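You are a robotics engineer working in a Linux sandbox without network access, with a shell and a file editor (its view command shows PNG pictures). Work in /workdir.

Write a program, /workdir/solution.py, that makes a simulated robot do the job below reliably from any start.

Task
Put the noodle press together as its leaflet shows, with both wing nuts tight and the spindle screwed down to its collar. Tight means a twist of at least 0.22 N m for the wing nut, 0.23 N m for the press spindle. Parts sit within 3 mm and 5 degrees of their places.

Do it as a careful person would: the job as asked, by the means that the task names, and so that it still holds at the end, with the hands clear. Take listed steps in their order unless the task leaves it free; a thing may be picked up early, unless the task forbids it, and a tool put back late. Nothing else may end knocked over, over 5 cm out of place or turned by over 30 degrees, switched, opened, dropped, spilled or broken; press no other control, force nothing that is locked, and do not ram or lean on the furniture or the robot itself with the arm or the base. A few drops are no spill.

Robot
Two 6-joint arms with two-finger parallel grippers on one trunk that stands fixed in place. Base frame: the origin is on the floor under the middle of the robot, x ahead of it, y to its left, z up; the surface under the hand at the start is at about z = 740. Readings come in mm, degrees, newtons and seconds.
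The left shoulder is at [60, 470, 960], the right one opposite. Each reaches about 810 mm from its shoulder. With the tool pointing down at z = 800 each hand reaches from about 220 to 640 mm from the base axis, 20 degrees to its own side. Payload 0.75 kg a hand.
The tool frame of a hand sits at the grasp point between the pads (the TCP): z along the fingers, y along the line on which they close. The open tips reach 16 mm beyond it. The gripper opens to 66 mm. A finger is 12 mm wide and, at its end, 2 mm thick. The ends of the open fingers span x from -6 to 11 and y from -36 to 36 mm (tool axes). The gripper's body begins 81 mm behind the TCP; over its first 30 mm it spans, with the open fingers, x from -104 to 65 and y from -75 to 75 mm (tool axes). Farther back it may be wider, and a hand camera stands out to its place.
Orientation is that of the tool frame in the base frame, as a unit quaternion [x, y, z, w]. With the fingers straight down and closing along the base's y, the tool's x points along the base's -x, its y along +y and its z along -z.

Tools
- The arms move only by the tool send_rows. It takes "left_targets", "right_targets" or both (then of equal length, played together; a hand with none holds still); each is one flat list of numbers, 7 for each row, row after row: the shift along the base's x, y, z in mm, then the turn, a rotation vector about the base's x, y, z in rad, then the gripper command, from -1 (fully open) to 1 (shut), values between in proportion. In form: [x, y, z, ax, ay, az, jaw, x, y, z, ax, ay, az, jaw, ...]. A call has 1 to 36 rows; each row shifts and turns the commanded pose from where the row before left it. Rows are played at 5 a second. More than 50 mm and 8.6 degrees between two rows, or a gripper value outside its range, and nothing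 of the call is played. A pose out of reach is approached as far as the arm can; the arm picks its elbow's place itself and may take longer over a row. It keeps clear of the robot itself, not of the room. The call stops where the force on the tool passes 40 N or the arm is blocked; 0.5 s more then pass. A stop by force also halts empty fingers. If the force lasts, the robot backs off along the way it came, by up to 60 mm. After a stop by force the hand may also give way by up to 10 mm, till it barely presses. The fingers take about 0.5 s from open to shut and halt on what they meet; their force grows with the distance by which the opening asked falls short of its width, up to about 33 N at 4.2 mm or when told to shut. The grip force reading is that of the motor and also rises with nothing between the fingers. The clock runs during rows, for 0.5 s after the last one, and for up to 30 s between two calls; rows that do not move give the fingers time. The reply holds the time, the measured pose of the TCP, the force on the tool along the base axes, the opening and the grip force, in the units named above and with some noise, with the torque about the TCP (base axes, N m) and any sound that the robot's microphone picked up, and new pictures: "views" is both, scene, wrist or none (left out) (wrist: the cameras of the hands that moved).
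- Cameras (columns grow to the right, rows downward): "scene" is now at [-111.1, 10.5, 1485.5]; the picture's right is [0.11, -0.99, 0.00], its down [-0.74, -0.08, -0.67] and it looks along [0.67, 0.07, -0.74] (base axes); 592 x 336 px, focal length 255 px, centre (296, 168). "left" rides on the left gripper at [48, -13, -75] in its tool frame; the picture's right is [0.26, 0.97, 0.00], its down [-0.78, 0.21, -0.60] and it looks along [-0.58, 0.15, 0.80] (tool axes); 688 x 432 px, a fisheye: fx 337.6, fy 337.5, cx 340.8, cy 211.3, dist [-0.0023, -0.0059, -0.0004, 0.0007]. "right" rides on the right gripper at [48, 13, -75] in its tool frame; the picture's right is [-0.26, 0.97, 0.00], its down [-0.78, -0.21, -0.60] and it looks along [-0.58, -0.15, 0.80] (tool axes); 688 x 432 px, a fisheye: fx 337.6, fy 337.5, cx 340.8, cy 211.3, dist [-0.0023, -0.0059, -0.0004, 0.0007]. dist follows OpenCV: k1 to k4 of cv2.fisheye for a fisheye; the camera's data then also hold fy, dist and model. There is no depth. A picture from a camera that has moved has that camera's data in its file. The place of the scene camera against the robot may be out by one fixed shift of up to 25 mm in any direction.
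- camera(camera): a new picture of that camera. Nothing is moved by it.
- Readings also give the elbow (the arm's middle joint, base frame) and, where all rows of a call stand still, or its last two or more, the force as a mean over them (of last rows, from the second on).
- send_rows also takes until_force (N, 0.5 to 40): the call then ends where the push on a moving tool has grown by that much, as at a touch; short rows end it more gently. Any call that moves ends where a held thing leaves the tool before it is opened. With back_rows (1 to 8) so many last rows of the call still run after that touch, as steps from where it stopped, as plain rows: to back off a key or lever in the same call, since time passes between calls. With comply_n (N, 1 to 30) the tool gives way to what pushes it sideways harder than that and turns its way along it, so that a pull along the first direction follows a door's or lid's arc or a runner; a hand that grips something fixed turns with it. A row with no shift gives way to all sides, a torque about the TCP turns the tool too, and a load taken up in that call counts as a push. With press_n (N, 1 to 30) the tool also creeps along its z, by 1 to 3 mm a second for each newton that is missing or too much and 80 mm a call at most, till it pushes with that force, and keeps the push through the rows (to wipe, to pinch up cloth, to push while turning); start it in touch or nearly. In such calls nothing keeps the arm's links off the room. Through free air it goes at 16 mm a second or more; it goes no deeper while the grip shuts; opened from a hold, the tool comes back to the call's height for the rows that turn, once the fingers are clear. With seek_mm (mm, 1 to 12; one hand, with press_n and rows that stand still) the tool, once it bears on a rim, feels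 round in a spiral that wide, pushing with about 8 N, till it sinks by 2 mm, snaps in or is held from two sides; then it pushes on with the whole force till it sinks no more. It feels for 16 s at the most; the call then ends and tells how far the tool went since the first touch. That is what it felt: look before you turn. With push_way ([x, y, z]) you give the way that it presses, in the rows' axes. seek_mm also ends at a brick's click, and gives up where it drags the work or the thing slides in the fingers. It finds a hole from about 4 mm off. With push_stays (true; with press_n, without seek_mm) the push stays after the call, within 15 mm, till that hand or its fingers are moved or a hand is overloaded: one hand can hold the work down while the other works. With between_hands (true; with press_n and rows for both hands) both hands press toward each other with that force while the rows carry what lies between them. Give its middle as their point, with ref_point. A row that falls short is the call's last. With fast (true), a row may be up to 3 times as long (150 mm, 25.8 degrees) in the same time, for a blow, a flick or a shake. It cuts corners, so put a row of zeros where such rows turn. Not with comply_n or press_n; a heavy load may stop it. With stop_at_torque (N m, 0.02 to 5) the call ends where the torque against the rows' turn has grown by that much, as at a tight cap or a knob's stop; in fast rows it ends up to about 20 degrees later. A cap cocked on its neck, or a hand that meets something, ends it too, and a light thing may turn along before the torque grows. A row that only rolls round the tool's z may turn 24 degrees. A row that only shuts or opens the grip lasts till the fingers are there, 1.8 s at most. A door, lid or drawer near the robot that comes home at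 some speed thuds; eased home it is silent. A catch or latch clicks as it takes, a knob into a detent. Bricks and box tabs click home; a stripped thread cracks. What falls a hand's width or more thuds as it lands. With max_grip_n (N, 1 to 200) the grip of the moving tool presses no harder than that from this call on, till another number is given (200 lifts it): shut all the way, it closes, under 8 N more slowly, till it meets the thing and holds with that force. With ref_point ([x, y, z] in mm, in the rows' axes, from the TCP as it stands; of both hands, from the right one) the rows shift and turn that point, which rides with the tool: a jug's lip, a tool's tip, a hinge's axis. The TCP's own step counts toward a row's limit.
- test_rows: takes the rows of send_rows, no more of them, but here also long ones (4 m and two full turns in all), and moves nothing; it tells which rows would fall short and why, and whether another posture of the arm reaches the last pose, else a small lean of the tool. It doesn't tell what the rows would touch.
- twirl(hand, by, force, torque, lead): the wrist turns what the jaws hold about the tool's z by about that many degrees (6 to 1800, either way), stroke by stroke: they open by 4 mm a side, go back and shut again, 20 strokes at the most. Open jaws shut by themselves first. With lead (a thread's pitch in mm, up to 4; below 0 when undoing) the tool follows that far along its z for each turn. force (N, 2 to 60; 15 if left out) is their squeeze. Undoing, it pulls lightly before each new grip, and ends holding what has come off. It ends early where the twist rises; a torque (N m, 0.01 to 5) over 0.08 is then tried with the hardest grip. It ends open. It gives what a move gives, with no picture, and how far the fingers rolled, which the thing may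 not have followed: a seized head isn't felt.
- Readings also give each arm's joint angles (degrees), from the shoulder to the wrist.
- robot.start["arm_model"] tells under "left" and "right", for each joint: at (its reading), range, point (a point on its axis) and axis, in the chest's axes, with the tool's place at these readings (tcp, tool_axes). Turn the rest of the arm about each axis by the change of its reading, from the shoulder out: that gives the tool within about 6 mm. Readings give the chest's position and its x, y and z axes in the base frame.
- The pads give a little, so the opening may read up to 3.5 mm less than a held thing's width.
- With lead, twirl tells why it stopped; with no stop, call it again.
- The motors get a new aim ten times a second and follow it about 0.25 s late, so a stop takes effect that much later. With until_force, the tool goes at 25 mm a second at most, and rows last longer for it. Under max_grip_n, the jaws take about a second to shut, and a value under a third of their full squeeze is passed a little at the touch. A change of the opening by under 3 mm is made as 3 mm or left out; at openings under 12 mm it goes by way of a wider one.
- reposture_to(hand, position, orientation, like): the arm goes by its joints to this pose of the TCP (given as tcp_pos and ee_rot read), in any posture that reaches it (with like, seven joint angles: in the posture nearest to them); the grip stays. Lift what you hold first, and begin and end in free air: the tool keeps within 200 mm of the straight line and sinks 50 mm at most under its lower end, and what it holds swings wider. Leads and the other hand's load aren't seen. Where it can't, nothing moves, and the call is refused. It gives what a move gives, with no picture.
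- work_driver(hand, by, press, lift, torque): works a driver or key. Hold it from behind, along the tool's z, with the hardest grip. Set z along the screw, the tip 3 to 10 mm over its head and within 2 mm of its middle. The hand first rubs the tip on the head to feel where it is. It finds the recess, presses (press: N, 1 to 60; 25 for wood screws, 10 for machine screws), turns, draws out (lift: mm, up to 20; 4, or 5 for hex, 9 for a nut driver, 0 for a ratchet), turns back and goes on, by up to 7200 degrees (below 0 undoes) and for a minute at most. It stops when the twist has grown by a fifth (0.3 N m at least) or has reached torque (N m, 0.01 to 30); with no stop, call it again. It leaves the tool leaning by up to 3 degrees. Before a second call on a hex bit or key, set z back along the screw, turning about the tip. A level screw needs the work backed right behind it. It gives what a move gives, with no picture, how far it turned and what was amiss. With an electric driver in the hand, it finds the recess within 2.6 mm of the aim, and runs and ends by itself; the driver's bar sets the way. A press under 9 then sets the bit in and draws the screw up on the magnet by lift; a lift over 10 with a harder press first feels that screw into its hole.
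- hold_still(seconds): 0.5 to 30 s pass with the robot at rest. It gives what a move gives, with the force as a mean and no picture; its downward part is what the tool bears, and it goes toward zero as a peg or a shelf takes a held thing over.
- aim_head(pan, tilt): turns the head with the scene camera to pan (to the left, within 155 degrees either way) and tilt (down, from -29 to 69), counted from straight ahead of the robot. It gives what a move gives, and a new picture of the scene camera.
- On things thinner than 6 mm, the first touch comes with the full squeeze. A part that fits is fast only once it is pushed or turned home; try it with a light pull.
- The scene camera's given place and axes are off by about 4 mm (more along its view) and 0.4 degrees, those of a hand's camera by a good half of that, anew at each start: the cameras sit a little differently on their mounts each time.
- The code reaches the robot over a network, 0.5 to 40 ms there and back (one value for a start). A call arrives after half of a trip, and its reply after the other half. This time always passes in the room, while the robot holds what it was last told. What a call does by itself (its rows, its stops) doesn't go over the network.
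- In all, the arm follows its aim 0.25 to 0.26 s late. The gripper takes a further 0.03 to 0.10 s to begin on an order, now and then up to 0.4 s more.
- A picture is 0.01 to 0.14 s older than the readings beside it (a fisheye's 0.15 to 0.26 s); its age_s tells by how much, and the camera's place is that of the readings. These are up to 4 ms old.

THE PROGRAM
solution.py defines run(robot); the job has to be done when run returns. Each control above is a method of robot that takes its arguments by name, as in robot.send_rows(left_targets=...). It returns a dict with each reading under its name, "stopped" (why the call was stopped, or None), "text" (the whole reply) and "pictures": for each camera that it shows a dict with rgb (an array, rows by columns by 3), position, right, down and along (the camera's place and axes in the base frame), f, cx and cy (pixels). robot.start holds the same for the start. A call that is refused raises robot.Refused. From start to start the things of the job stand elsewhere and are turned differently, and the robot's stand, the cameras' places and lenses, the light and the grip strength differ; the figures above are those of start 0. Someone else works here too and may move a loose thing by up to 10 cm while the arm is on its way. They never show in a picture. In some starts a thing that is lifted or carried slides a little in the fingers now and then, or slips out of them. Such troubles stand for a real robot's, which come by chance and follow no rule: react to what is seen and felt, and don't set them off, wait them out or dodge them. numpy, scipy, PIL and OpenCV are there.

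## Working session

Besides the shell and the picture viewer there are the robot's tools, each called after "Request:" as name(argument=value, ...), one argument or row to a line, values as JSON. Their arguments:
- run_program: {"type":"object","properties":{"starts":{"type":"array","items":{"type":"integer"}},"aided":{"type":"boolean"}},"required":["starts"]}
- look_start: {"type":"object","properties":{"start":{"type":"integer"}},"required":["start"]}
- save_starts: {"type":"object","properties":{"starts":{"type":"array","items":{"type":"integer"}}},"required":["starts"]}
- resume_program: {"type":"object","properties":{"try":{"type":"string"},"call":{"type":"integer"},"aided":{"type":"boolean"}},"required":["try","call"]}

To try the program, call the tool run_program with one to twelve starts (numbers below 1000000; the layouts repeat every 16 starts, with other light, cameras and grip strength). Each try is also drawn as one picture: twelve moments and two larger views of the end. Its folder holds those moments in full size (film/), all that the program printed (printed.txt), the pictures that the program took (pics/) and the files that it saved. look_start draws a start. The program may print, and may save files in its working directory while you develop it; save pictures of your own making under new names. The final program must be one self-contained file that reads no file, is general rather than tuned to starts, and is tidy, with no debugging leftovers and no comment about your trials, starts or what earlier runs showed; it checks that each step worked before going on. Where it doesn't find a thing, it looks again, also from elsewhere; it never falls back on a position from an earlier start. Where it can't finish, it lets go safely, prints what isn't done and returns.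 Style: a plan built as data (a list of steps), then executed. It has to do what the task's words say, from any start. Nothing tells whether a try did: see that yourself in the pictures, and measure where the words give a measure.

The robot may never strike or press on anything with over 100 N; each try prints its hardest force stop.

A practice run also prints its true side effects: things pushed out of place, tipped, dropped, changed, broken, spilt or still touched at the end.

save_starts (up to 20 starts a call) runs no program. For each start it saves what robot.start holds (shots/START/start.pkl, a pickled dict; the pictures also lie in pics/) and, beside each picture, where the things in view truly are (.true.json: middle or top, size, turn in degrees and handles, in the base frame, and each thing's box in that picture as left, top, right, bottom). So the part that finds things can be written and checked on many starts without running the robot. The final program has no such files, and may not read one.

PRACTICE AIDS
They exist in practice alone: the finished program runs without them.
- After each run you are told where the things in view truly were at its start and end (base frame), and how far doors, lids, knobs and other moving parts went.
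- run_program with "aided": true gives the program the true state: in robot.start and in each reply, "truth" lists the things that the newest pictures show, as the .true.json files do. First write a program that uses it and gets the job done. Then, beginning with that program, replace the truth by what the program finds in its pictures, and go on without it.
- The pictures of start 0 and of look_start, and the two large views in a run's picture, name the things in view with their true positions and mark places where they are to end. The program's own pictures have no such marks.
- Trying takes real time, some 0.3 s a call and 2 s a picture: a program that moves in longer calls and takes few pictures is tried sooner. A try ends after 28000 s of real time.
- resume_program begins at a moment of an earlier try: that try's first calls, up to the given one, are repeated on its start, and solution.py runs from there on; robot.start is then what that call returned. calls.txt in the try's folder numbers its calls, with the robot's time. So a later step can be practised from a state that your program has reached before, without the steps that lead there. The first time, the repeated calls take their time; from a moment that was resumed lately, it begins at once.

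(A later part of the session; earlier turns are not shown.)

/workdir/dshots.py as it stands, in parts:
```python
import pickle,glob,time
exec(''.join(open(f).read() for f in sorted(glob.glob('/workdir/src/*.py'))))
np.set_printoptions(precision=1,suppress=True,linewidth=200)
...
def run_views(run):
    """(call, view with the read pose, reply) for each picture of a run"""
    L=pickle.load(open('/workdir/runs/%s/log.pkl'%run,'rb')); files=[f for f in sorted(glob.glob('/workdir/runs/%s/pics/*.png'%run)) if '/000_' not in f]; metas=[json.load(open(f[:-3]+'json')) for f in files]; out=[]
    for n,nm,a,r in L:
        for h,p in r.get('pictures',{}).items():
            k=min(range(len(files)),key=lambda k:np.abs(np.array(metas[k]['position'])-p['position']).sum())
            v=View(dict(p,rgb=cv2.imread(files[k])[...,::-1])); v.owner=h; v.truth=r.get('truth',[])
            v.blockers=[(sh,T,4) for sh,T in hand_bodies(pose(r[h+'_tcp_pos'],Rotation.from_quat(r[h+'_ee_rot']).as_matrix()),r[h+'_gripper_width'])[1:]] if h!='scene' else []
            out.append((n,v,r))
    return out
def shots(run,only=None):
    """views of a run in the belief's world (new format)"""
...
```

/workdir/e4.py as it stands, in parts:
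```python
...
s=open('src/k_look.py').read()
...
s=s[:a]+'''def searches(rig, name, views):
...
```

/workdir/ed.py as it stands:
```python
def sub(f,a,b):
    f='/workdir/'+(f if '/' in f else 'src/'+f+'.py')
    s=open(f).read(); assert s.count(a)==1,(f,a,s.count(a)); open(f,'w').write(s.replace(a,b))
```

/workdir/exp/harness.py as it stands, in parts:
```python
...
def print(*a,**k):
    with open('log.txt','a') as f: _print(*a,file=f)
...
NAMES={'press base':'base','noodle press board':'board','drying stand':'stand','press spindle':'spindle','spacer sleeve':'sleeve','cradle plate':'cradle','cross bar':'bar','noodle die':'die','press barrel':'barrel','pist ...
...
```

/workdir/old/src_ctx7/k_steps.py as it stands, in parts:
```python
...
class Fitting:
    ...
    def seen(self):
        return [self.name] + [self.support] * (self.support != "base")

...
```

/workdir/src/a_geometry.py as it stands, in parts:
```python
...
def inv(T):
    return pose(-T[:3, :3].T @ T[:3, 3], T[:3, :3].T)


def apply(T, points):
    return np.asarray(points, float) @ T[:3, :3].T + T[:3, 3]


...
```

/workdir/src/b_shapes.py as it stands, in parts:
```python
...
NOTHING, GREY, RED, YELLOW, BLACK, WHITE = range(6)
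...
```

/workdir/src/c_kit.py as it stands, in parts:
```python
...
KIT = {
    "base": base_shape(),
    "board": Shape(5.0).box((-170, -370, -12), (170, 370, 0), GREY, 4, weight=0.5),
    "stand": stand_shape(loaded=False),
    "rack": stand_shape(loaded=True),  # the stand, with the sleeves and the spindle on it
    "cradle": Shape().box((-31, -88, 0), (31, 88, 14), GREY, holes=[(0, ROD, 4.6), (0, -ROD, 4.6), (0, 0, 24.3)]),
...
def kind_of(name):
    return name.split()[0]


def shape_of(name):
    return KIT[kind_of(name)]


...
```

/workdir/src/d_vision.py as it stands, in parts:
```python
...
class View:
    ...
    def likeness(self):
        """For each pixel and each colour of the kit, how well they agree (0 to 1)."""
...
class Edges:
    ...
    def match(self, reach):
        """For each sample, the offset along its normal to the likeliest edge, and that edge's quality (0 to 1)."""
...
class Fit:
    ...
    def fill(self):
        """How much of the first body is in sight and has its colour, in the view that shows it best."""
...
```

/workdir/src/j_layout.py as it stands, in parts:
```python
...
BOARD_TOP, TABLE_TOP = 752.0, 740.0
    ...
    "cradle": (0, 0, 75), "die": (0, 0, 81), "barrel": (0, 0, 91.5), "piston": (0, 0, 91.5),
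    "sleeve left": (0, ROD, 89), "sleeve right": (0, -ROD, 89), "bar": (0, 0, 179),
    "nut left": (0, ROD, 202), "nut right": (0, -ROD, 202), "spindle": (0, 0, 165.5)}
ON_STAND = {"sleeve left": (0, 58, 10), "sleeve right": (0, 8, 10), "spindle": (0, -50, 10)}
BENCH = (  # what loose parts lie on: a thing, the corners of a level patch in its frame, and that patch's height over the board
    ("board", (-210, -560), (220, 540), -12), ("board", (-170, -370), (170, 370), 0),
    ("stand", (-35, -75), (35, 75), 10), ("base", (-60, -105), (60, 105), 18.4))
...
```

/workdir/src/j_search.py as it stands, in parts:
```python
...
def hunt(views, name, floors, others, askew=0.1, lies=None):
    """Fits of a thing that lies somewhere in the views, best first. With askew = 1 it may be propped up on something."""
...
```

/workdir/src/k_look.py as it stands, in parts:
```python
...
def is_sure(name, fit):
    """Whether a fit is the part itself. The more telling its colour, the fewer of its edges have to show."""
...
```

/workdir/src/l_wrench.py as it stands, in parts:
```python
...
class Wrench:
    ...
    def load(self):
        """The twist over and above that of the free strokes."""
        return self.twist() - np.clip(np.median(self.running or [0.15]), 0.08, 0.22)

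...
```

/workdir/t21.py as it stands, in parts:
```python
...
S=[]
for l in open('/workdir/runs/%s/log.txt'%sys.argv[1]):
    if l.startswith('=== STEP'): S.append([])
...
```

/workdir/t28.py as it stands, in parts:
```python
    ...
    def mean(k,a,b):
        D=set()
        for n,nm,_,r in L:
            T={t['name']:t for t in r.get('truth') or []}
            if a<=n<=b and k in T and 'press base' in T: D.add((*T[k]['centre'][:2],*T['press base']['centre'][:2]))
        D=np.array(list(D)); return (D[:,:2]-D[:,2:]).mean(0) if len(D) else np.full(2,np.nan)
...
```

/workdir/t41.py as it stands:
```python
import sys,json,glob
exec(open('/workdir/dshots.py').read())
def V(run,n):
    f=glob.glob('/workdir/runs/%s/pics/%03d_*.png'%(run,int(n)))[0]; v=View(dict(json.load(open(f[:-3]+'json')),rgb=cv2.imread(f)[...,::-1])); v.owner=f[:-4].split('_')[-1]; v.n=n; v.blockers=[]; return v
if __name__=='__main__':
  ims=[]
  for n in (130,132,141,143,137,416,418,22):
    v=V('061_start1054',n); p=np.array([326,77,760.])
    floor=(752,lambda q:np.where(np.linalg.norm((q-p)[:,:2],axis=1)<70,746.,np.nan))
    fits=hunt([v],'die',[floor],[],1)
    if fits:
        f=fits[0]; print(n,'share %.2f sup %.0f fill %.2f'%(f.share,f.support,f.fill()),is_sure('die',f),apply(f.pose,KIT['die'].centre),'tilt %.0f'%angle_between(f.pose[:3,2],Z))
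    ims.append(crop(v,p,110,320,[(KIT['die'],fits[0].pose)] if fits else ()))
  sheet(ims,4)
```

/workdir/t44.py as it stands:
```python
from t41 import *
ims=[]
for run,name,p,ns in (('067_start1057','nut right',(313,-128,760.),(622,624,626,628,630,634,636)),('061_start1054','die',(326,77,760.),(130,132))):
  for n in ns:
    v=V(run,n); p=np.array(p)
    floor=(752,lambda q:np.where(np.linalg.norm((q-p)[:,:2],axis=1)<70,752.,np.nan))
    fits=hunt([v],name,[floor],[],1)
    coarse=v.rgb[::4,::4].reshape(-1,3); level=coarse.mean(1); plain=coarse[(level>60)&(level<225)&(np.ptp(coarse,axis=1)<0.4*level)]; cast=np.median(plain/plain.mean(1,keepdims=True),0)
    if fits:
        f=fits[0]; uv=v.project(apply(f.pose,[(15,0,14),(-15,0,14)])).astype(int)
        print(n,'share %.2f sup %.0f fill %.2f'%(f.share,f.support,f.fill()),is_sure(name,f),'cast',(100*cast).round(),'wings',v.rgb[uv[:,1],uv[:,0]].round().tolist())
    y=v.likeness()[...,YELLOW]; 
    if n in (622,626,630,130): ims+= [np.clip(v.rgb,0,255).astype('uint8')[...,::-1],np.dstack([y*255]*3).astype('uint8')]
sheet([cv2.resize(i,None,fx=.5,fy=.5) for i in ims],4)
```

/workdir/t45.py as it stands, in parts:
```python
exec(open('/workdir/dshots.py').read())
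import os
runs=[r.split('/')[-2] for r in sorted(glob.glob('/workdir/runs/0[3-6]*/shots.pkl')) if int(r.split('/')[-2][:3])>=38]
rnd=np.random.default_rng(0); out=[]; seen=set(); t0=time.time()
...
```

View /workdir/pics/a.png

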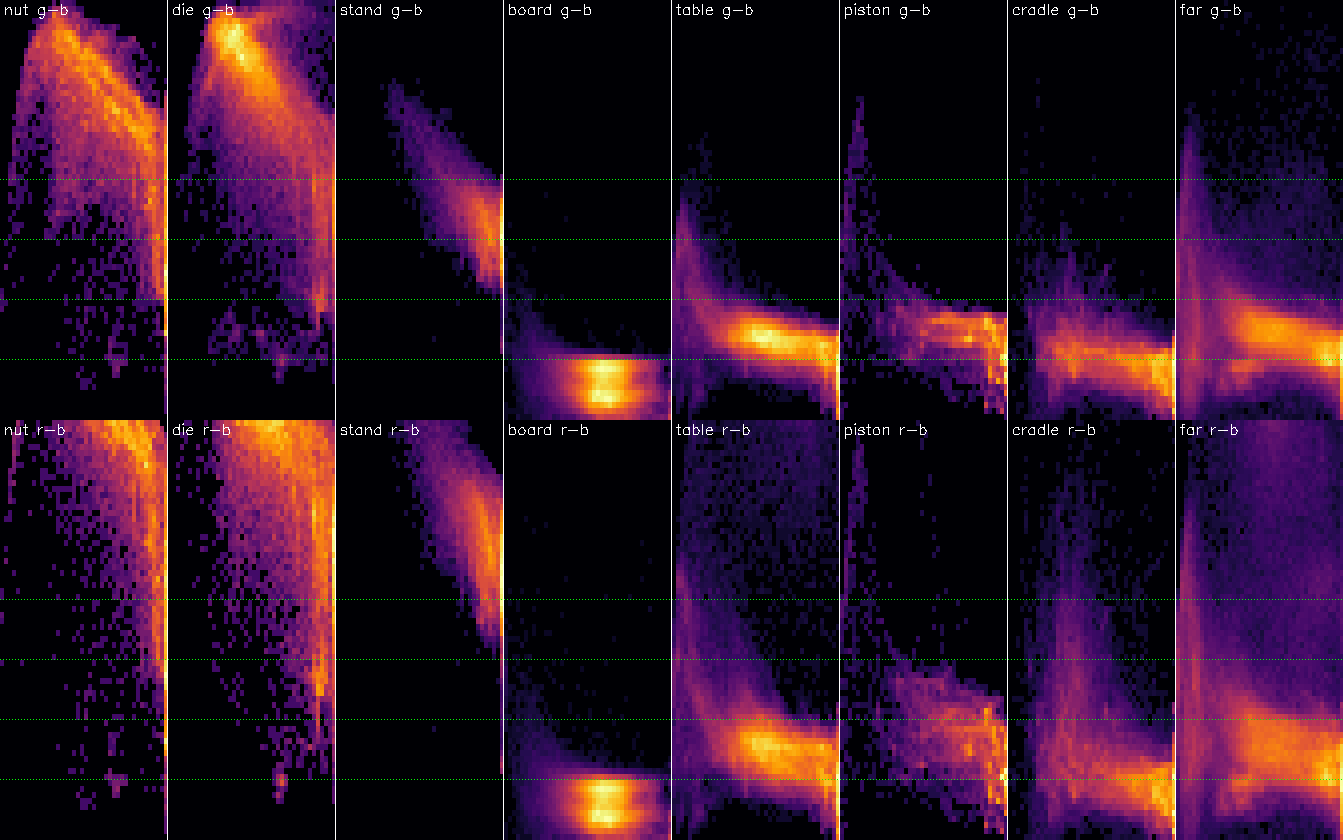

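```bash
cd /workdir && cat > t47.py <<'E'
import pickle,numpy as np
np.set_printoptions(precision=2,suppress=True,linewidth=200)
O=pickle.load(open('/workdir/pixels.pkl','rb'))
def ramp(x,a,b): return np.clip((x-a)/(b-a),0,1)
def Ys(px,cast):
    r,g,b=(px/cast).T; level=np.maximum(r,g)+20; m=px.max(1)
    red=ramp((r-np.maximum(g,b))/level,.15,.3)*ramp((g-b)/(np.abs(r-b)+1),.45,.3); d=np.minimum(r,g)-b; old=ramp(d/level,.12,.25); glare=ramp(m,200,230)
    return {k:(v*(1-red)) for k,v in dict(old=old,cap130=ramp(d/np.minimum(level,130),.12,.25),
      gl_gb=np.maximum(old,glare*ramp(d,14,26)),gl_w=np.maximum(old,glare*ramp((r+g)/2-b,16,30)),gl_w2=np.maximum(old,glare*ramp((r+g)/2-b,12,28)),gl_w3=np.maximum(old,ramp(m,210,240)*ramp((r+g)/2-b,12,26)),gl_rb=np.maximum(old,glare*ramp(r-b,20,38))).items()}
R={}
for o in O:
    for k,v in Ys(o[5],o[3]).items(): R.setdefault(k,{}).setdefault(o[2],[]).append(v.mean())
for k,d in R.items():
    print('%-7s'%k,*['%s %s'%(kd,np.percentile(d[kd],[2,5,15])) for kd in('nut','die','stand')],*['%s %s'%(kd,np.percentile(d[kd],[90,99])) for kd in('table','piston','cradle','barrel','far')])
W=np.array([[248,219,183],[248,214,172],[242,207,162],[244,220,194],[233,215,199],[231,209,185],[255,243,211],[255,249,226],[240,214,173],[228,208,177.]])
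for k,v in Ys(W,np.array([1.05,1.01,.935])).items(): print(k,v)
print(sorted((round(Ys(o[5],o[3])['old'].mean(),2),o[0],o[1]) for o in O if o[2]=='nut')[:25])
E
python3 t47.py | sed 's/np.float64//g'
```

```text
old     nut [0.51 0.56 0.74] die [0.41 0.65 0.95] stand [0.23 0.32 0.53] table [0.01 0.3 ] piston [0.   0.29] cradle [0.   0.03] barrel [0.06 0.8 ] far [0.08 0.25]
cap130  nut [0.67 0.75 0.86] die [0.76 0.93 1.  ] stand [0.97 0.99 1.  ] table [0.01 0.3 ] piston [0.03 0.29] cradle [0.   0.04] barrel [0.06 0.81] far [0.09 0.25]
gl_gb   nut [0.67 0.75 0.86] die [0.75 0.93 0.99] stand [0.64 0.74 0.86] table [0.01 0.3 ] piston [0.07 0.32] cradle [0.   0.03] barrel [0.06 0.8 ] far [0.09 0.26]
gl_w    nut [0.67 0.75 0.86] die [0.79 0.94 0.99] stand [0.64 0.74 0.86] table [0.01 0.3 ] piston [0.13 0.37] cradle [0.   0.05] barrel [0.06 0.8 ] far [0.09 0.26]
gl_w2   nut [0.67 0.77 0.86] die [0.8  0.94 0.99] stand [0.64 0.74 0.86] table [0.02 0.32] piston [0.21 0.51] cradle [0.   0.05] barrel [0.06 0.8 ] far [0.11 0.27]
gl_w3   nut [0.67 0.76 0.86] die [0.68 0.91 0.98] stand [0.55 0.64 0.77] table [0.02 0.33] piston [0.21 0.38] cradle [0.   0.05] barrel [0.06 0.8 ] far [0.1  0.27]
gl_rb   nut [0.67 0.73 0.86] die [0.79 0.93 0.99] stand [0.63 0.74 0.86] table [0.01 0.33] piston [0.13 0.37] cradle [0.   0.05] barrel [0.06 0.8 ] far [0.09 0.26]
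old [0.   0.   0.05 0.   0.   0.   0.   0.   0.   0.  ]
cap130 [0.33 0.73 0.95 0.   0.   0.   0.   0.   0.67 0.06]
gl_gb [0.59 1.   1.   0.   0.   0.   0.08 0.   1.   0.21]
gl_w [1.   1.   1.   0.12 0.   0.   0.   0.   1.   0.42]
gl_w2 [1.   1.   1.   0.35 0.   0.23 0.25 0.   1.   0.6 ]
gl_w3 [1.   1.   1.   0.4  0.   0.18 0.29 0.   1.   0.44]
gl_rb [1.   1.   1.   0.27 0.   0.12 0.   0.   1.   0.41]
[(np.float32(0.0), '041_start49', 627), (np.float32(0.33), '054_start117', 105), (np.float32(0.41), '053_start112', 584), (np.float32(0.48), '043_start66', 1581), (np.float32(0.53), '040_start50', 193), (np.float32(0.55), '054_start114', 382), (np.float32(0.55), '054_start131', 168), (np.float32(0.55), '066_start1054', 66), (np.float32(0.56), '040_start50', 86), (np.float32(0.56), '056_start142', 754), (np.float32(0.59), '043_start66', 1714), (np.float32(0.59), '043_start73', 353), (np.float32(0.61), '039_start40', 444), (np.float32(0.62), '043_start66', 1220), (np.float32(0.62), '050_start82', 173), (np.float32(0.65), '053_start119', 1182), (np.float32(0.66), '053_start122', 656), (np.float32(0.67), '054_start131', 170), (np.float32(0.67), '066_start1054', 60), (np.float32(0.68), '043_start70', 1034), (np.float32(0.69), '043_start66', 507), (np.float32(0.7), '066_start1054', 27), (np.float32(0.71), '043_start70', 1138), (np.float32(0.72), '040_start50', 203), (np.float32(0.72), '043_start66', 974)]
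```

```bash
cd /workdir && rm -rf old/src_final3 && cp -r src old/src_final3 && python3 - <<'E'
from ed import sub
sub('d_vision','''            yellow = ramp((np.minimum(r, g) - b) / level, 0.12, 0.25) * (1 - red)
''','''            yellow = ramp((np.minimum(r, g) - b) / np.minimum(level, 120), 0.12, 0.25) * (1 - red)  # brass pales in bright light
''')
sub('d_vision','''        """How much of the first body is in sight and has its colour, in the view that shows it best."""''',
'''        """How much of the first body is in sight and has its colour, in the view that shows it best. Glare on brass counts little."""''')
sub('d_vision','''            shares.append(view.likeness()[row, column, colour[shown]].sum() / (np.isfinite(depth).sum() + 1))
''','''            agrees = view.likeness()[row, column, colour[shown]]
            glare = (1 - agrees) * ramp(view.rgb[row, column, 0], 205, 230) * (colour[shown] == YELLOW)
            shares.append(agrees.sum() / (np.isfinite(depth).sum() + 1 - 0.7 * glare.sum()))
''')
E
python3 t44.py | cut -c1-50
cat > t48.py <<'E'
import sys,re
D=open('/workdir/dshots.py').read()
if sys.argv[1]=='old': D=D.replace('/workdir/src/','/workdir/old/src_final3/')
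exec(D)
runs=[r.split('/')[-2] for r in sorted(glob.glob('/workdir/runs/0[3-6]*/shots.pkl'))]
runs=[r for r in runs if len(glob.glob('/workdir/runs/%s/pics/*.png'%r))>20]
rnd=np.random.default_rng(0); res=[]; seen=set()
def floors(things):
    P=[(inv(things[t]),*rest) for t,*rest in BENCH if t in things]
    def h(points):
        f=np.full(len(points),np.nan)
        for frame,low,high,height in P:
            l=apply(frame,points)[:,:2]; f[np.all((l>low)&(l<high),1)]=BOARD_TOP+height
        return f
    return [(BOARD_TOP,h)]
def score(tag,run,ns,views,name,things,askew):
    kd=kind_of(name); others=[(shape_of(k),T) for k,T in things.items() if k!='board' and kind_of(k)!=kd and not (kd=='rack' and k in('stand','spindle','sleeve left','sleeve right'))]
    if kd=='rack': things={k:T for k,T in things.items() if k!='stand'}
    true=[apply(inv(v.world),np.array(t['centre'],float)) for v in views for t in v.truth or [] if NAMES.get(t['name'])==kd.replace('rack','stand')]
    fits=hunt(views,name,floors(things),others,askew); c=KIT[kd.replace('rack','stand')].centre
    res.append((tag,run,ns,kd,[(min([np.linalg.norm(apply(f.pose,c)-t) for t in true],default=999),f.share,f.support,f.fill(),is_sure(name,f)) for f in fits]))
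for run in runs:
    st=run.split('start')[-1]; log=open('/workdir/runs/%s/log.txt'%run).read().split('\n'); looks=[]; pairs=[]; first=None
    for l in log:
        m=re.match(r' #(\d+) look (\w+)',l)
        if m:
            looks.append(int(m[1]))
            if m[2]=='scene' and first is None: first=looks[-6:]
        m=re.match(r'\s+examine (die|nut \w+|piston) (True|False)',l)
        if m: pairs.append((looks[-2:],m[1],m[2]))
    bad=[p for p in pairs if p[2]=='False']; good=[p for p in pairs if p[2]=='True']
    pairs=[good[i] for i in rnd.permutation(len(good))[:2]]+[bad[i] for i in rnd.permutation(len(bad))[:2]]
    survey=first and first[-1]<30 and st not in seen and len(seen)<24 and int(run[:3])>=50 and good
    V=shots(run,{n for p in pairs for n in p[0]}|set(first if survey else ())|set(good[0][0] if survey else ())) if pairs else {}
    for ns,name,ok in pairs:
        if all(n in V for n in ns): score('ex'+ok,run,ns,[V[n] for n in ns],name,V[ns[-1]].things,1)
    if survey and good[0][0][0] in V:
        seen.add(st)
        for name in ('nut left','die','rack'): score('survey',run,first,[V[n] for n in first],name,V[good[0][0][0]].things,0.3)
    pickle.dump(res,open('/workdir/reg_%s.pkl'%sys.argv[1],'wb'))
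print(sys.argv[1],len(res))
E
export OMP_NUM_THREADS=1 OPENBLAS_NUM_THREADS=1; (timeout 1500 python3 t48.py old > reg_old.txt 2>&1 &) ; timeout 1500 python3 t48.py new; cat reg_old.txt
```

```text
622 share 0.62 sup 106 fill 0.93 True cast [105. 1
624 share 0.46 sup 71 fill 0.89 True cast [105. 10
626 share 0.42 sup 68 fill 0.73 True cast [105. 10
628 share 0.38 sup 30 fill 0.74 True cast [106. 10
630 share 0.27 sup 22 fill 0.76 False cast [106. 1
634 share 0.60 sup 102 fill 0.89 True cast [105. 1
636 share 0.43 sup 68 fill 0.89 True cast [105. 10
130 share 0.54 sup 195 fill 0.93 True cast [104. 1
132 share 0.70 sup 249 fill 0.94 True cast [104. 1
Still running in the background as job /tmp/bash_jobs.1000/e364a5a0bb85 (pid 2924).
```

```bash
cd /workdir; cat /tmp/bash_jobs.1000/e364a5a0bb85/rc; tail -5 /tmp/bash_jobs.1000/e364a5a0bb85/stdout /tmp/bash_jobs.1000/e364a5a0bb85/stderr; ls -la reg_*.pkl; cat t48.py; diff -r src old/src_final3; wc src/* solution.py
```

```text
-rw-r--r-- 1 agent agent 59445 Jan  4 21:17 reg_new.pkl
-rw-r--r-- 1 agent agent 54711 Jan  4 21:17 reg_old.pkl
import sys,re
D=open('/workdir/dshots.py').read()
if sys.argv[1]=='old': D=D.replace('/workdir/src/','/workdir/old/src_final3/')
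exec(D)
runs=[r.split('/')[-2] for r in sorted(glob.glob('/workdir/runs/0[3-6]*/shots.pkl'))]
runs=[r for r in runs if len(glob.glob('/workdir/runs/%s/pics/*.png'%r))>20]
rnd=np.random.default_rng(0); res=[]; seen=set()
def floors(things):
    P=[(inv(things[t]),*rest) for t,*rest in BENCH if t in things]
    def h(points):
        f=np.full(len(points),np.nan)
        for frame,low,high,height in P:
            l=apply(frame,points)[:,:2]; f[np.all((l>low)&(l<high),1)]=BOARD_TOP+height
        return f
    return [(BOARD_TOP,h)]
def score(tag,run,ns,views,name,things,askew):
    kd=kind_of(name); others=[(shape_of(k),T) for k,T in things.items() if k!='board' and kind_of(k)!=kd and not (kd=='rack' and k in('stand','spindle','sleeve left','sleeve right'))]
    if kd=='rack': things={k:T for k,T in things.items() if k!='stand'}
    true=[apply(inv(v.world),np.array(t['centre'],float)) for v in views for t in v.truth or [] if NAMES.get(t['name'])==kd.replace('rack','stand')]
    fits=hunt(views,name,floors(things),others,askew); c=KIT[kd.replace('rack','stand')].centre
    res.append((tag,run,ns,kd,[(min([np.linalg.norm(apply(f.pose,c)-t) for t in true],default=999),f.share,f.support,f.fill(),is_sure(name,f)) for f in fits]))
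for run in runs:
    st=run.split('start')[-1]; log=open('/workdir/runs/%s/log.txt'%run).read().split('\n'); looks=[]; pairs=[]; first=None
    for l in log:
        m=re.match(r' #(\d+) look (\w+)',l)
        if m:
            looks.append(int(m[1]))
            if m[2]=='scene' and first is None: first=looks[-6:]
        m=re.match(r'\s+examine (die|nut \w+|piston) (True|False)',l)
        if m: pairs.append((looks[-2:],m[1],m[2]))
    bad=[p for p in pairs if p[2]=='False']; good=[p for p in pairs if p[2]=='True']
    pairs=[good[i] for i in rnd.permutation(len(good))[:2]]+[bad[i] for i in rnd.permutation(len(bad))[:2]]
    survey=first and first[-1]<30 and st not in seen and len(seen)<24 and int(run[:3])>=50 and good
    V=shots(run,{n for p in pairs for n in p[0]}|set(first if survey else ())|set(good[0][0] if survey else ())) if pairs else {}
    for ns,name,ok in pairs:
        if all(n in V for n in ns): score('ex'+ok,run,ns,[V[n] for n in ns],name,V[ns[-1]].things,1)
    if survey and good[0][0][0] in V:
        seen.add(st)
        for name in ('nut left','die','rack'): score('survey',run,first,[V[n] for n in first],name,V[good[0][0][0]].things,0.3)
    pickle.dump(res,open('/workdir/reg_%s.pkl'%sys.argv[1],'wb'))
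print(sys.argv[1],len(res))
diff -r src/d_vision.py old/src_final3/d_vision.py
73c73
<             yellow = ramp((np.minimum(r, g) - b) / np.minimum(level, 120), 0.12, 0.25) * (1 - red)  # brass pales in bright light
---
>             yellow = ramp((np.minimum(r, g) - b) / level, 0.12, 0.25) * (1 - red)
212c212
<         """How much of the first body is in sight and has its colour, in the view that shows it best. Glare on brass counts little."""
---
>         """How much of the first body is in sight and has its colour, in the view that shows it best."""
220,222c220
<             agrees = view.likeness()[row, column, colour[shown]]
<             glare = (1 - agrees) * ramp(view.rgb[row, column, 0], 205, 230) * (colour[shown] == YELLOW)
<             shares.append(agrees.sum() / (np.isfinite(depth).sum() + 1 - 0.7 * glare.sum()))
---
>             shares.append(view.likeness()[row, column, colour[shown]].sum() / (np.isfinite(depth).sum() + 1))
    96    367   2626 src/a_geometry.py
   184   1293   9686 src/b_shapes.py
    96    549   4114 src/c_kit.py
   315   2018  16222 src/d_vision.py
    74    503   3205 src/e_arm.py
   107    609   4850 src/f_belief.py
   127    749   5963 src/g_room.py
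   382   2284  18867 src/h_rig.py
   275   2412  18003 src/i_grasps.py
    52    461   3161 src/j_layout.py
   109    784   5818 src/j_search.py
   239   1511  11962 src/k_look.py
   450   2636  21984 src/k_move.py
   181   1086   9182 src/l_wrench.py
    73    328   2631 src/m_plan.py
  2758  17556 138044 solution.py
  5518  35146 276318 totalcat: /tmp/bash_jobs.1000/e364a5a0bb85/rc: No such file or directory
tail: option used in invalid context -- 5
```

```bash
cd /workdir; cat src/k_look.py; cat mk.sh
```

```text
# ------------------------------------------------------- looking with a hand
def rest_posture(hand):
    return np.radians([-10 if hand == "left" else 10, -25, 115, 0, 80, 0])


def park(rig, hand):
    if np.linalg.norm((rig.arms[hand].q - rest_posture(hand)) * LEVERS) > 60:
        rig.travel(hand, rest_posture(hand))


def call_nearer_hand(rig, point):
    """The hand that is nearer to a point; the other one gets out of the way."""
    hand = min(HANDS, key=lambda hand: np.linalg.norm(point - shoulder(hand)))
    park(rig, other(hand))
    return hand


def go(rig, hand, tool, onward=(), speed=40.0):
    """Takes a hand to a pose. First the other arm makes way, if it is near that pose or the onward ones."""
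    postures = rig.belief.joints(hand, np.array([rig.reachable(hand, tool), *onward]))
    if rig.clearance(hand, bodies=rig.arm_bodies(other(hand)))(postures).min() < ROOMY:
        park(rig, other(hand))
    try:
        rig.travel(hand, postures[0], speed)
    except Blocked:
        park(rig, other(hand))
        rig.travel(hand, postures[0], speed)


def vantage(rig, hand, point, elevation, distance, across=None, but=(), reach=15, avoid=()):
    """A posture in which a hand's camera has a free view of all within reach of a point, and of as much of the base as it can.

    If it can be, the view is across a given direction. The hand keeps clear of the bodies to avoid.
    """
    arm = rig.arms[hand]
    grid = np.meshgrid(np.arange(0, 360, 20), np.minimum(elevation + np.array([-10, 0, 12, 25]), 88),
                       distance * np.array([1, 1.25, 1.6, 2.1]), [18, 36, 54], np.arange(0, 360, 30))
    azimuth, up, far, aim, roll = (g.ravel() for g in grid)
    R = Rotation.from_euler("ZYZ", np.c_[azimuth, -90 - up, roll], degrees=True).as_matrix()
    eyes = point - far[:, None] * R[:, :, 2]
    tools = np.tile(np.eye(4), (len(R), 1, 1))
    tools[:, :3, :3] = R @ turns(1, np.radians(aim))
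    tools[:, :3, 3] = eyes - tools[:, :3, :3] @ arm.mounts[0][:3, 3]
    q = rig.belief.joints(hand, tools)
    cost = strain(q) + 2 * np.log(far / distance) + ((up - elevation) / 25) ** 2 + np.linalg.norm((q - arm.q) * LEVERS, axis=1) / 1500
    if across is not None:
        cost += 2.5 * (unit(R[:, :2, 2]) @ unit(across[:2])) ** 2
    order = np.argsort(cost)[:min(2000, np.isfinite(cost).sum())]
    order = order[rig.clearance(hand, FULL_OPENING, rig.obstacles(hand) + list(avoid))(q[order]) > ROOMY - 1]
    if not len(order):
        raise Setback("there is no place to look from")
    for shape, T in rig.arm_bodies(other(hand)) + rig.keep_out + rig.bodies(["base", "board", *but]):
        for offset in 8 * spins(4)[:, :3, 0]:
            depth = shape.cast(apply(inv(T), point + offset), unit(eyes[order] - point) @ T[:3, :3], 2.0)[0]
            cost[order] += 0.6 * (depth < far[order])
    ring = spins(8)[:, :3, 0]
    around = point + np.vstack([reach * ring, 0.5 * reach * ring[::2], 15 * Z, -15 * Z])
    marks = apply(rig.where("base"), [(x, y, 18) for x in (-60, 60) for y in (-105, 0, 105)] + [(0, y, z) for y in (-ROD, ROD) for z in (70, 200)])
    shown = arm.sees(np.einsum("nkj,nji->nki", np.vstack([around, marks]) - tools[order, None, :3, 3], tools[order, :3, :3]))
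    cost[order] -= 0.25 * shown[:, :len(around)].sum(1) + 0.12 * shown[:, len(around):].sum(1)
    return q[order[cost[order].argmin()]]


def look_from(rig, hand, posture, *names):
    rig.arms[hand].opening = FULL_OPENING
    rig.travel(hand, posture)
    return rig.look(hand, *names)


def views_of(rig, name, point, elevation, distance, avoid=()):
    """Views of a place where a part may be, each from across the one before."""
    hand, across = call_nearer_hand(rig, point), None
    while True:
        view = look_from(rig, hand, vantage(rig, hand, point, elevation, distance, across, [name], shape_of(name).radius, avoid), "board")
        across = point - view.pose[:3, 3]
        yield view


def overlook(rig, points):
    """Views from high over some points, and the scene camera's."""
    views = []
    for point in points:
        hand = call_nearer_hand(rig, point)
        views.append(look_from(rig, hand, vantage(rig, hand, point, 78, 320, reach=140), "board"))
    park(rig, hand)
    return views + [rig.look("scene", "board")]


# -------------------------------------------------------- finding the parts
def look_at_base(rig, hand):
    """Corrects the belief about an arm and the base by each other."""
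    point = apply(rig.where("base"), 40 * Z)
    park(rig, other(hand))
    for elevation in (60, 40, 80):
        view = look_from(rig, hand, vantage(rig, hand, point, elevation, 330, reach=120), "board")
        if view.found["base"]:
            return view
    raise Setback("the %s hand doesn't see the base" % hand)


def find_press(rig):
    """Finds the base, which stands in the middle of the board, and calibrates all cameras on it."""
    rig.keep_out = [(block((180, -600, 640), (1200, 600, BOARD_TOP + 205)), np.eye(4))]
    for hand in HANDS:
        park(rig, hand)
    ahead = BOARD_TOP, lambda p: np.where(np.all(np.abs(p[:, :2] - (480, 0)) < (270, 450), 1), BOARD_TOP, np.nan)
    for pan in (0, 25, -25):
        view = rig.picture("scene", rig.call("aim_head", pan=pan, tilt=48))
        fits = hunt([view], "base", [ahead], [])
        if fits and fits[0].share > 0.42:
            break
    else:
        raise Setback("the base of the press doesn't show")
    middle = pose((*fits[0].pose[:2, 3], BOARD_TOP), rot(Z, wrap(yaw_of(fits[0].pose[:3, 0]), 180)))
    rig.belief.put("board", None, middle, spread_of((25, 25, 0), (0, 0, 1.5)))
    rig.belief.put("base", "board", np.eye(4), spread_of((1, 1, 0), (0, 0, 0.2)))
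    rig.see(view, "base")
    rig.keep_out = keep_out_zones(rig)
    for hand in HANDS:
        rig.gauge(look_at_base(rig, hand))
    rig.belief.fix("board")
    rig.keep_out = keep_out_zones(rig)


def lay(rig, name, T):
    """A loose thing was seen at T."""
    rig.belief.put(name, None, grounded(shape_of(name), T, rig.keep_out[:1] + rig.bodies([name])), spread_of((1, 1, 0.5), (0.5, 0.5, 1)))
    rig.keep_out = keep_out_zones(rig)


def can_rest(rig, name, T):
    """Whether a thing at T would lie on the bench or on what stands there: neither sunk in nor afloat."""
    shape, bench = shape_of(name), floors_of(rig, name)[0][1]
    gap = gaps_to(rig.keep_out[:1] + rig.bodies([name]), apply(T, shape.inner)).min()
    return abs(gap) < 8 and np.isfinite(bench(apply(T, [shape.centre]))[0])


def examine(rig, name, T):
    """Looks closely, from two sides, for a part at or near a pose. True if it lies there; the belief then has it."""
    shape, views = shape_of(name), []
    point = apply(T, shape.centre)
    near = Shape().drum(130, TABLE_TOP, point[2] + min(shape.radius, 45), BLACK, point[:2]), np.eye(4)  # it may have been moved
    for elevation, count in ((60, 2), (88, 1)):  # also from above, if its edges show but glare hides its colour
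        views += islice(views_of(rig, name, point, elevation, 120 + 1.4 * shape.radius, [near]), count)
        others, loose = rig.bodies([name, "board"]), spread_of(3, min(8, 250 / shape.radius))
        fits = [fit_near(views, shape, T, loose, others)]
        if fits[0].share < 0.55 or name not in rig.belief.anchors:
            fits += hunt(views, name, floors_of(rig, name, point), others, askew=1)
        fits = [fit for fit in fits if can_rest(rig, name, fit.pose)]
        sure = [fit for fit in fits if is_sure(name, fit)]
        if sure or not any(fit.support > 100 and fit.share > 0.27 for fit in fits):
            break
    if sure:
        lay(rig, name, max(sure, key=merit).pose)
        if name == "piston":
            tell_ends_apart(rig, views)
    return bool(sure)


def tell_ends_apart(rig, views):
    """Finds out which end of the piston has the seat. If it lies, a hand looks at both."""
    flips, axis = (np.eye(4), about(29 * Z, OVER)), rig.where("piston")[:3, 2]
    for side in (1, -1) if abs(axis[2]) < 0.5 else ():
        point = rig.middle("piston") + 42 * side * axis
        hand = call_nearer_hand(rig, point)
        views.append(look_from(rig, hand, vantage(rig, hand, point, 35, 130, np.cross(axis, Z)), "board"))
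        rig.belief.loosen("piston", "pose", spread_of(2, 2))
        rig.see(views[-1], "piston")
    lay(rig, "piston", max((rig.where("piston") @ flip for flip in flips), key=lambda T: seat_mark(views, T)))


def is_sure(name, fit):
    """Whether a fit is the part itself. The more telling its colour, the fewer of its edges have to show."""
    shape = shape_of(name)
    telling = shape.colour not in (GREY, WHITE)
    gaps = [body.distance(apply(inv(T) @ fit.pose, shape.corners)).min() for body, T in fit.others if body.colour == shape.colour]
    if kind_of(name) == "nut" and min(gaps, default=np.inf) < 3 and (fit.support < 100 or min(gaps) < -5):
        return False  # a corner of something else that is yellow
    if any(body is shape and np.linalg.norm(apply(T - fit.pose, shape.centre)) < 12 for body, T in fit.others):
        return False  # its twin
    return fit.support > 20 and fit.share > (0.27 if telling else 0.38) and fit.fill() > max(0.45, 1.65 - 2.5 * fit.share - 0.3 * telling)


def searches(rig, name, views):
    """Lists of fits for a missing part: round where it was last seen, all over the bench, and last of all propped up on something."""
    near = rig.last_seen.get(name)
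    if near is not None:
        close = overlook(rig, [np.r_[near[:2], BOARD_TOP] + side * Y for side in (50, -50)])
        yield hunt(close, name, floors_of(rig, name), rig.bodies(["board"]), 0.5)
    for taken, points in zip((views, None), OVERLOOKS):
        yield hunt(taken or overlook(rig, apply(rig.where("board"), points)), name, floors_of(rig, name), rig.bodies(["board"]), 0.5)
    if near is not None and kind_of(name) in HANDLING:
        yield hunt(close, name, floors_of(rig, name, near, 150), rig.bodies(["board"]), 1, propped_lies(name))


def locate(rig, name, views=None):
    """Finds a loose part: where it was, or else at the likeliest places of each search."""
    if name in rig.belief.anchors:
        if examine(rig, name, rig.where(name)):
            return
        rig.lose(name)
    tried = []
    for fits in searches(rig, name, views):
        most = len(tried) + 2
        for fit in sorted(fits, key=lambda fit: not is_sure(name, fit)):
            point = apply(fit.pose, shape_of(name).centre)
            if len(tried) < most and all(np.linalg.norm(point - place) > 30 or merit(fit) > worth + 15 for place, worth in tried):
                tried.append((point, merit(fit)))
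                if examine(rig, name, fit.pose):
                    return
    raise Setback("the %s is nowhere to be seen" % name)


def survey(rig):
    """Finds all parts: at a glance, or else by a search."""
    views = overlook(rig, apply(rig.where("board"), OVERLOOKS[0]))

    def spotted(name):
        rig.belief.anchors.pop(name, None)
        fits = hunt(views, name, floors_of(rig, name), rig.bodies(["board"]), askew=0.3)
        if fits and is_sure(name, fits[0]):
            lay(rig, name, fits[0].pose)
        return name in rig.belief.anchors

    if "stand" not in rig.belief.anchors:
        if not spotted("rack"):
            locate(rig, "rack", views)
        stand = rig.where("rack")
        del rig.belief.anchors["rack"]
        lay(rig, "stand", stand)
        for name, place in ON_STAND.items():
            rig.belief.put(name, None, stand @ pose(place, rot(Z, 90)), spread_of((2, 2, 0.5), (0.5, 0.5, 5)))
    for name in [name for name in ("bar", "cradle", "die", "barrel", "piston", "nut left", "nut right") if not spotted(name)]:
        locate(rig, name, views)
    nuts = sorted((rig.where(name) for name in ("nut left", "nut right")), key=lambda T: -T[1, 3])
    for name, T in zip(("nut left", "nut right"), nuts):
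        rig.belief.put(name, None, T, spread_of(1, 1))
#!/bin/sh
# mk.sh [exp file]: build solution.py from src (+ harness + experiment)
cd /workdir; if [ -n "$1" ]; then cat src/*.py exp/harness.py exp/$1.py > solution.py; else cat src/*.py > solution.py; fi; python3 -m py_compile solution.py && rm -rf __pycache__
```

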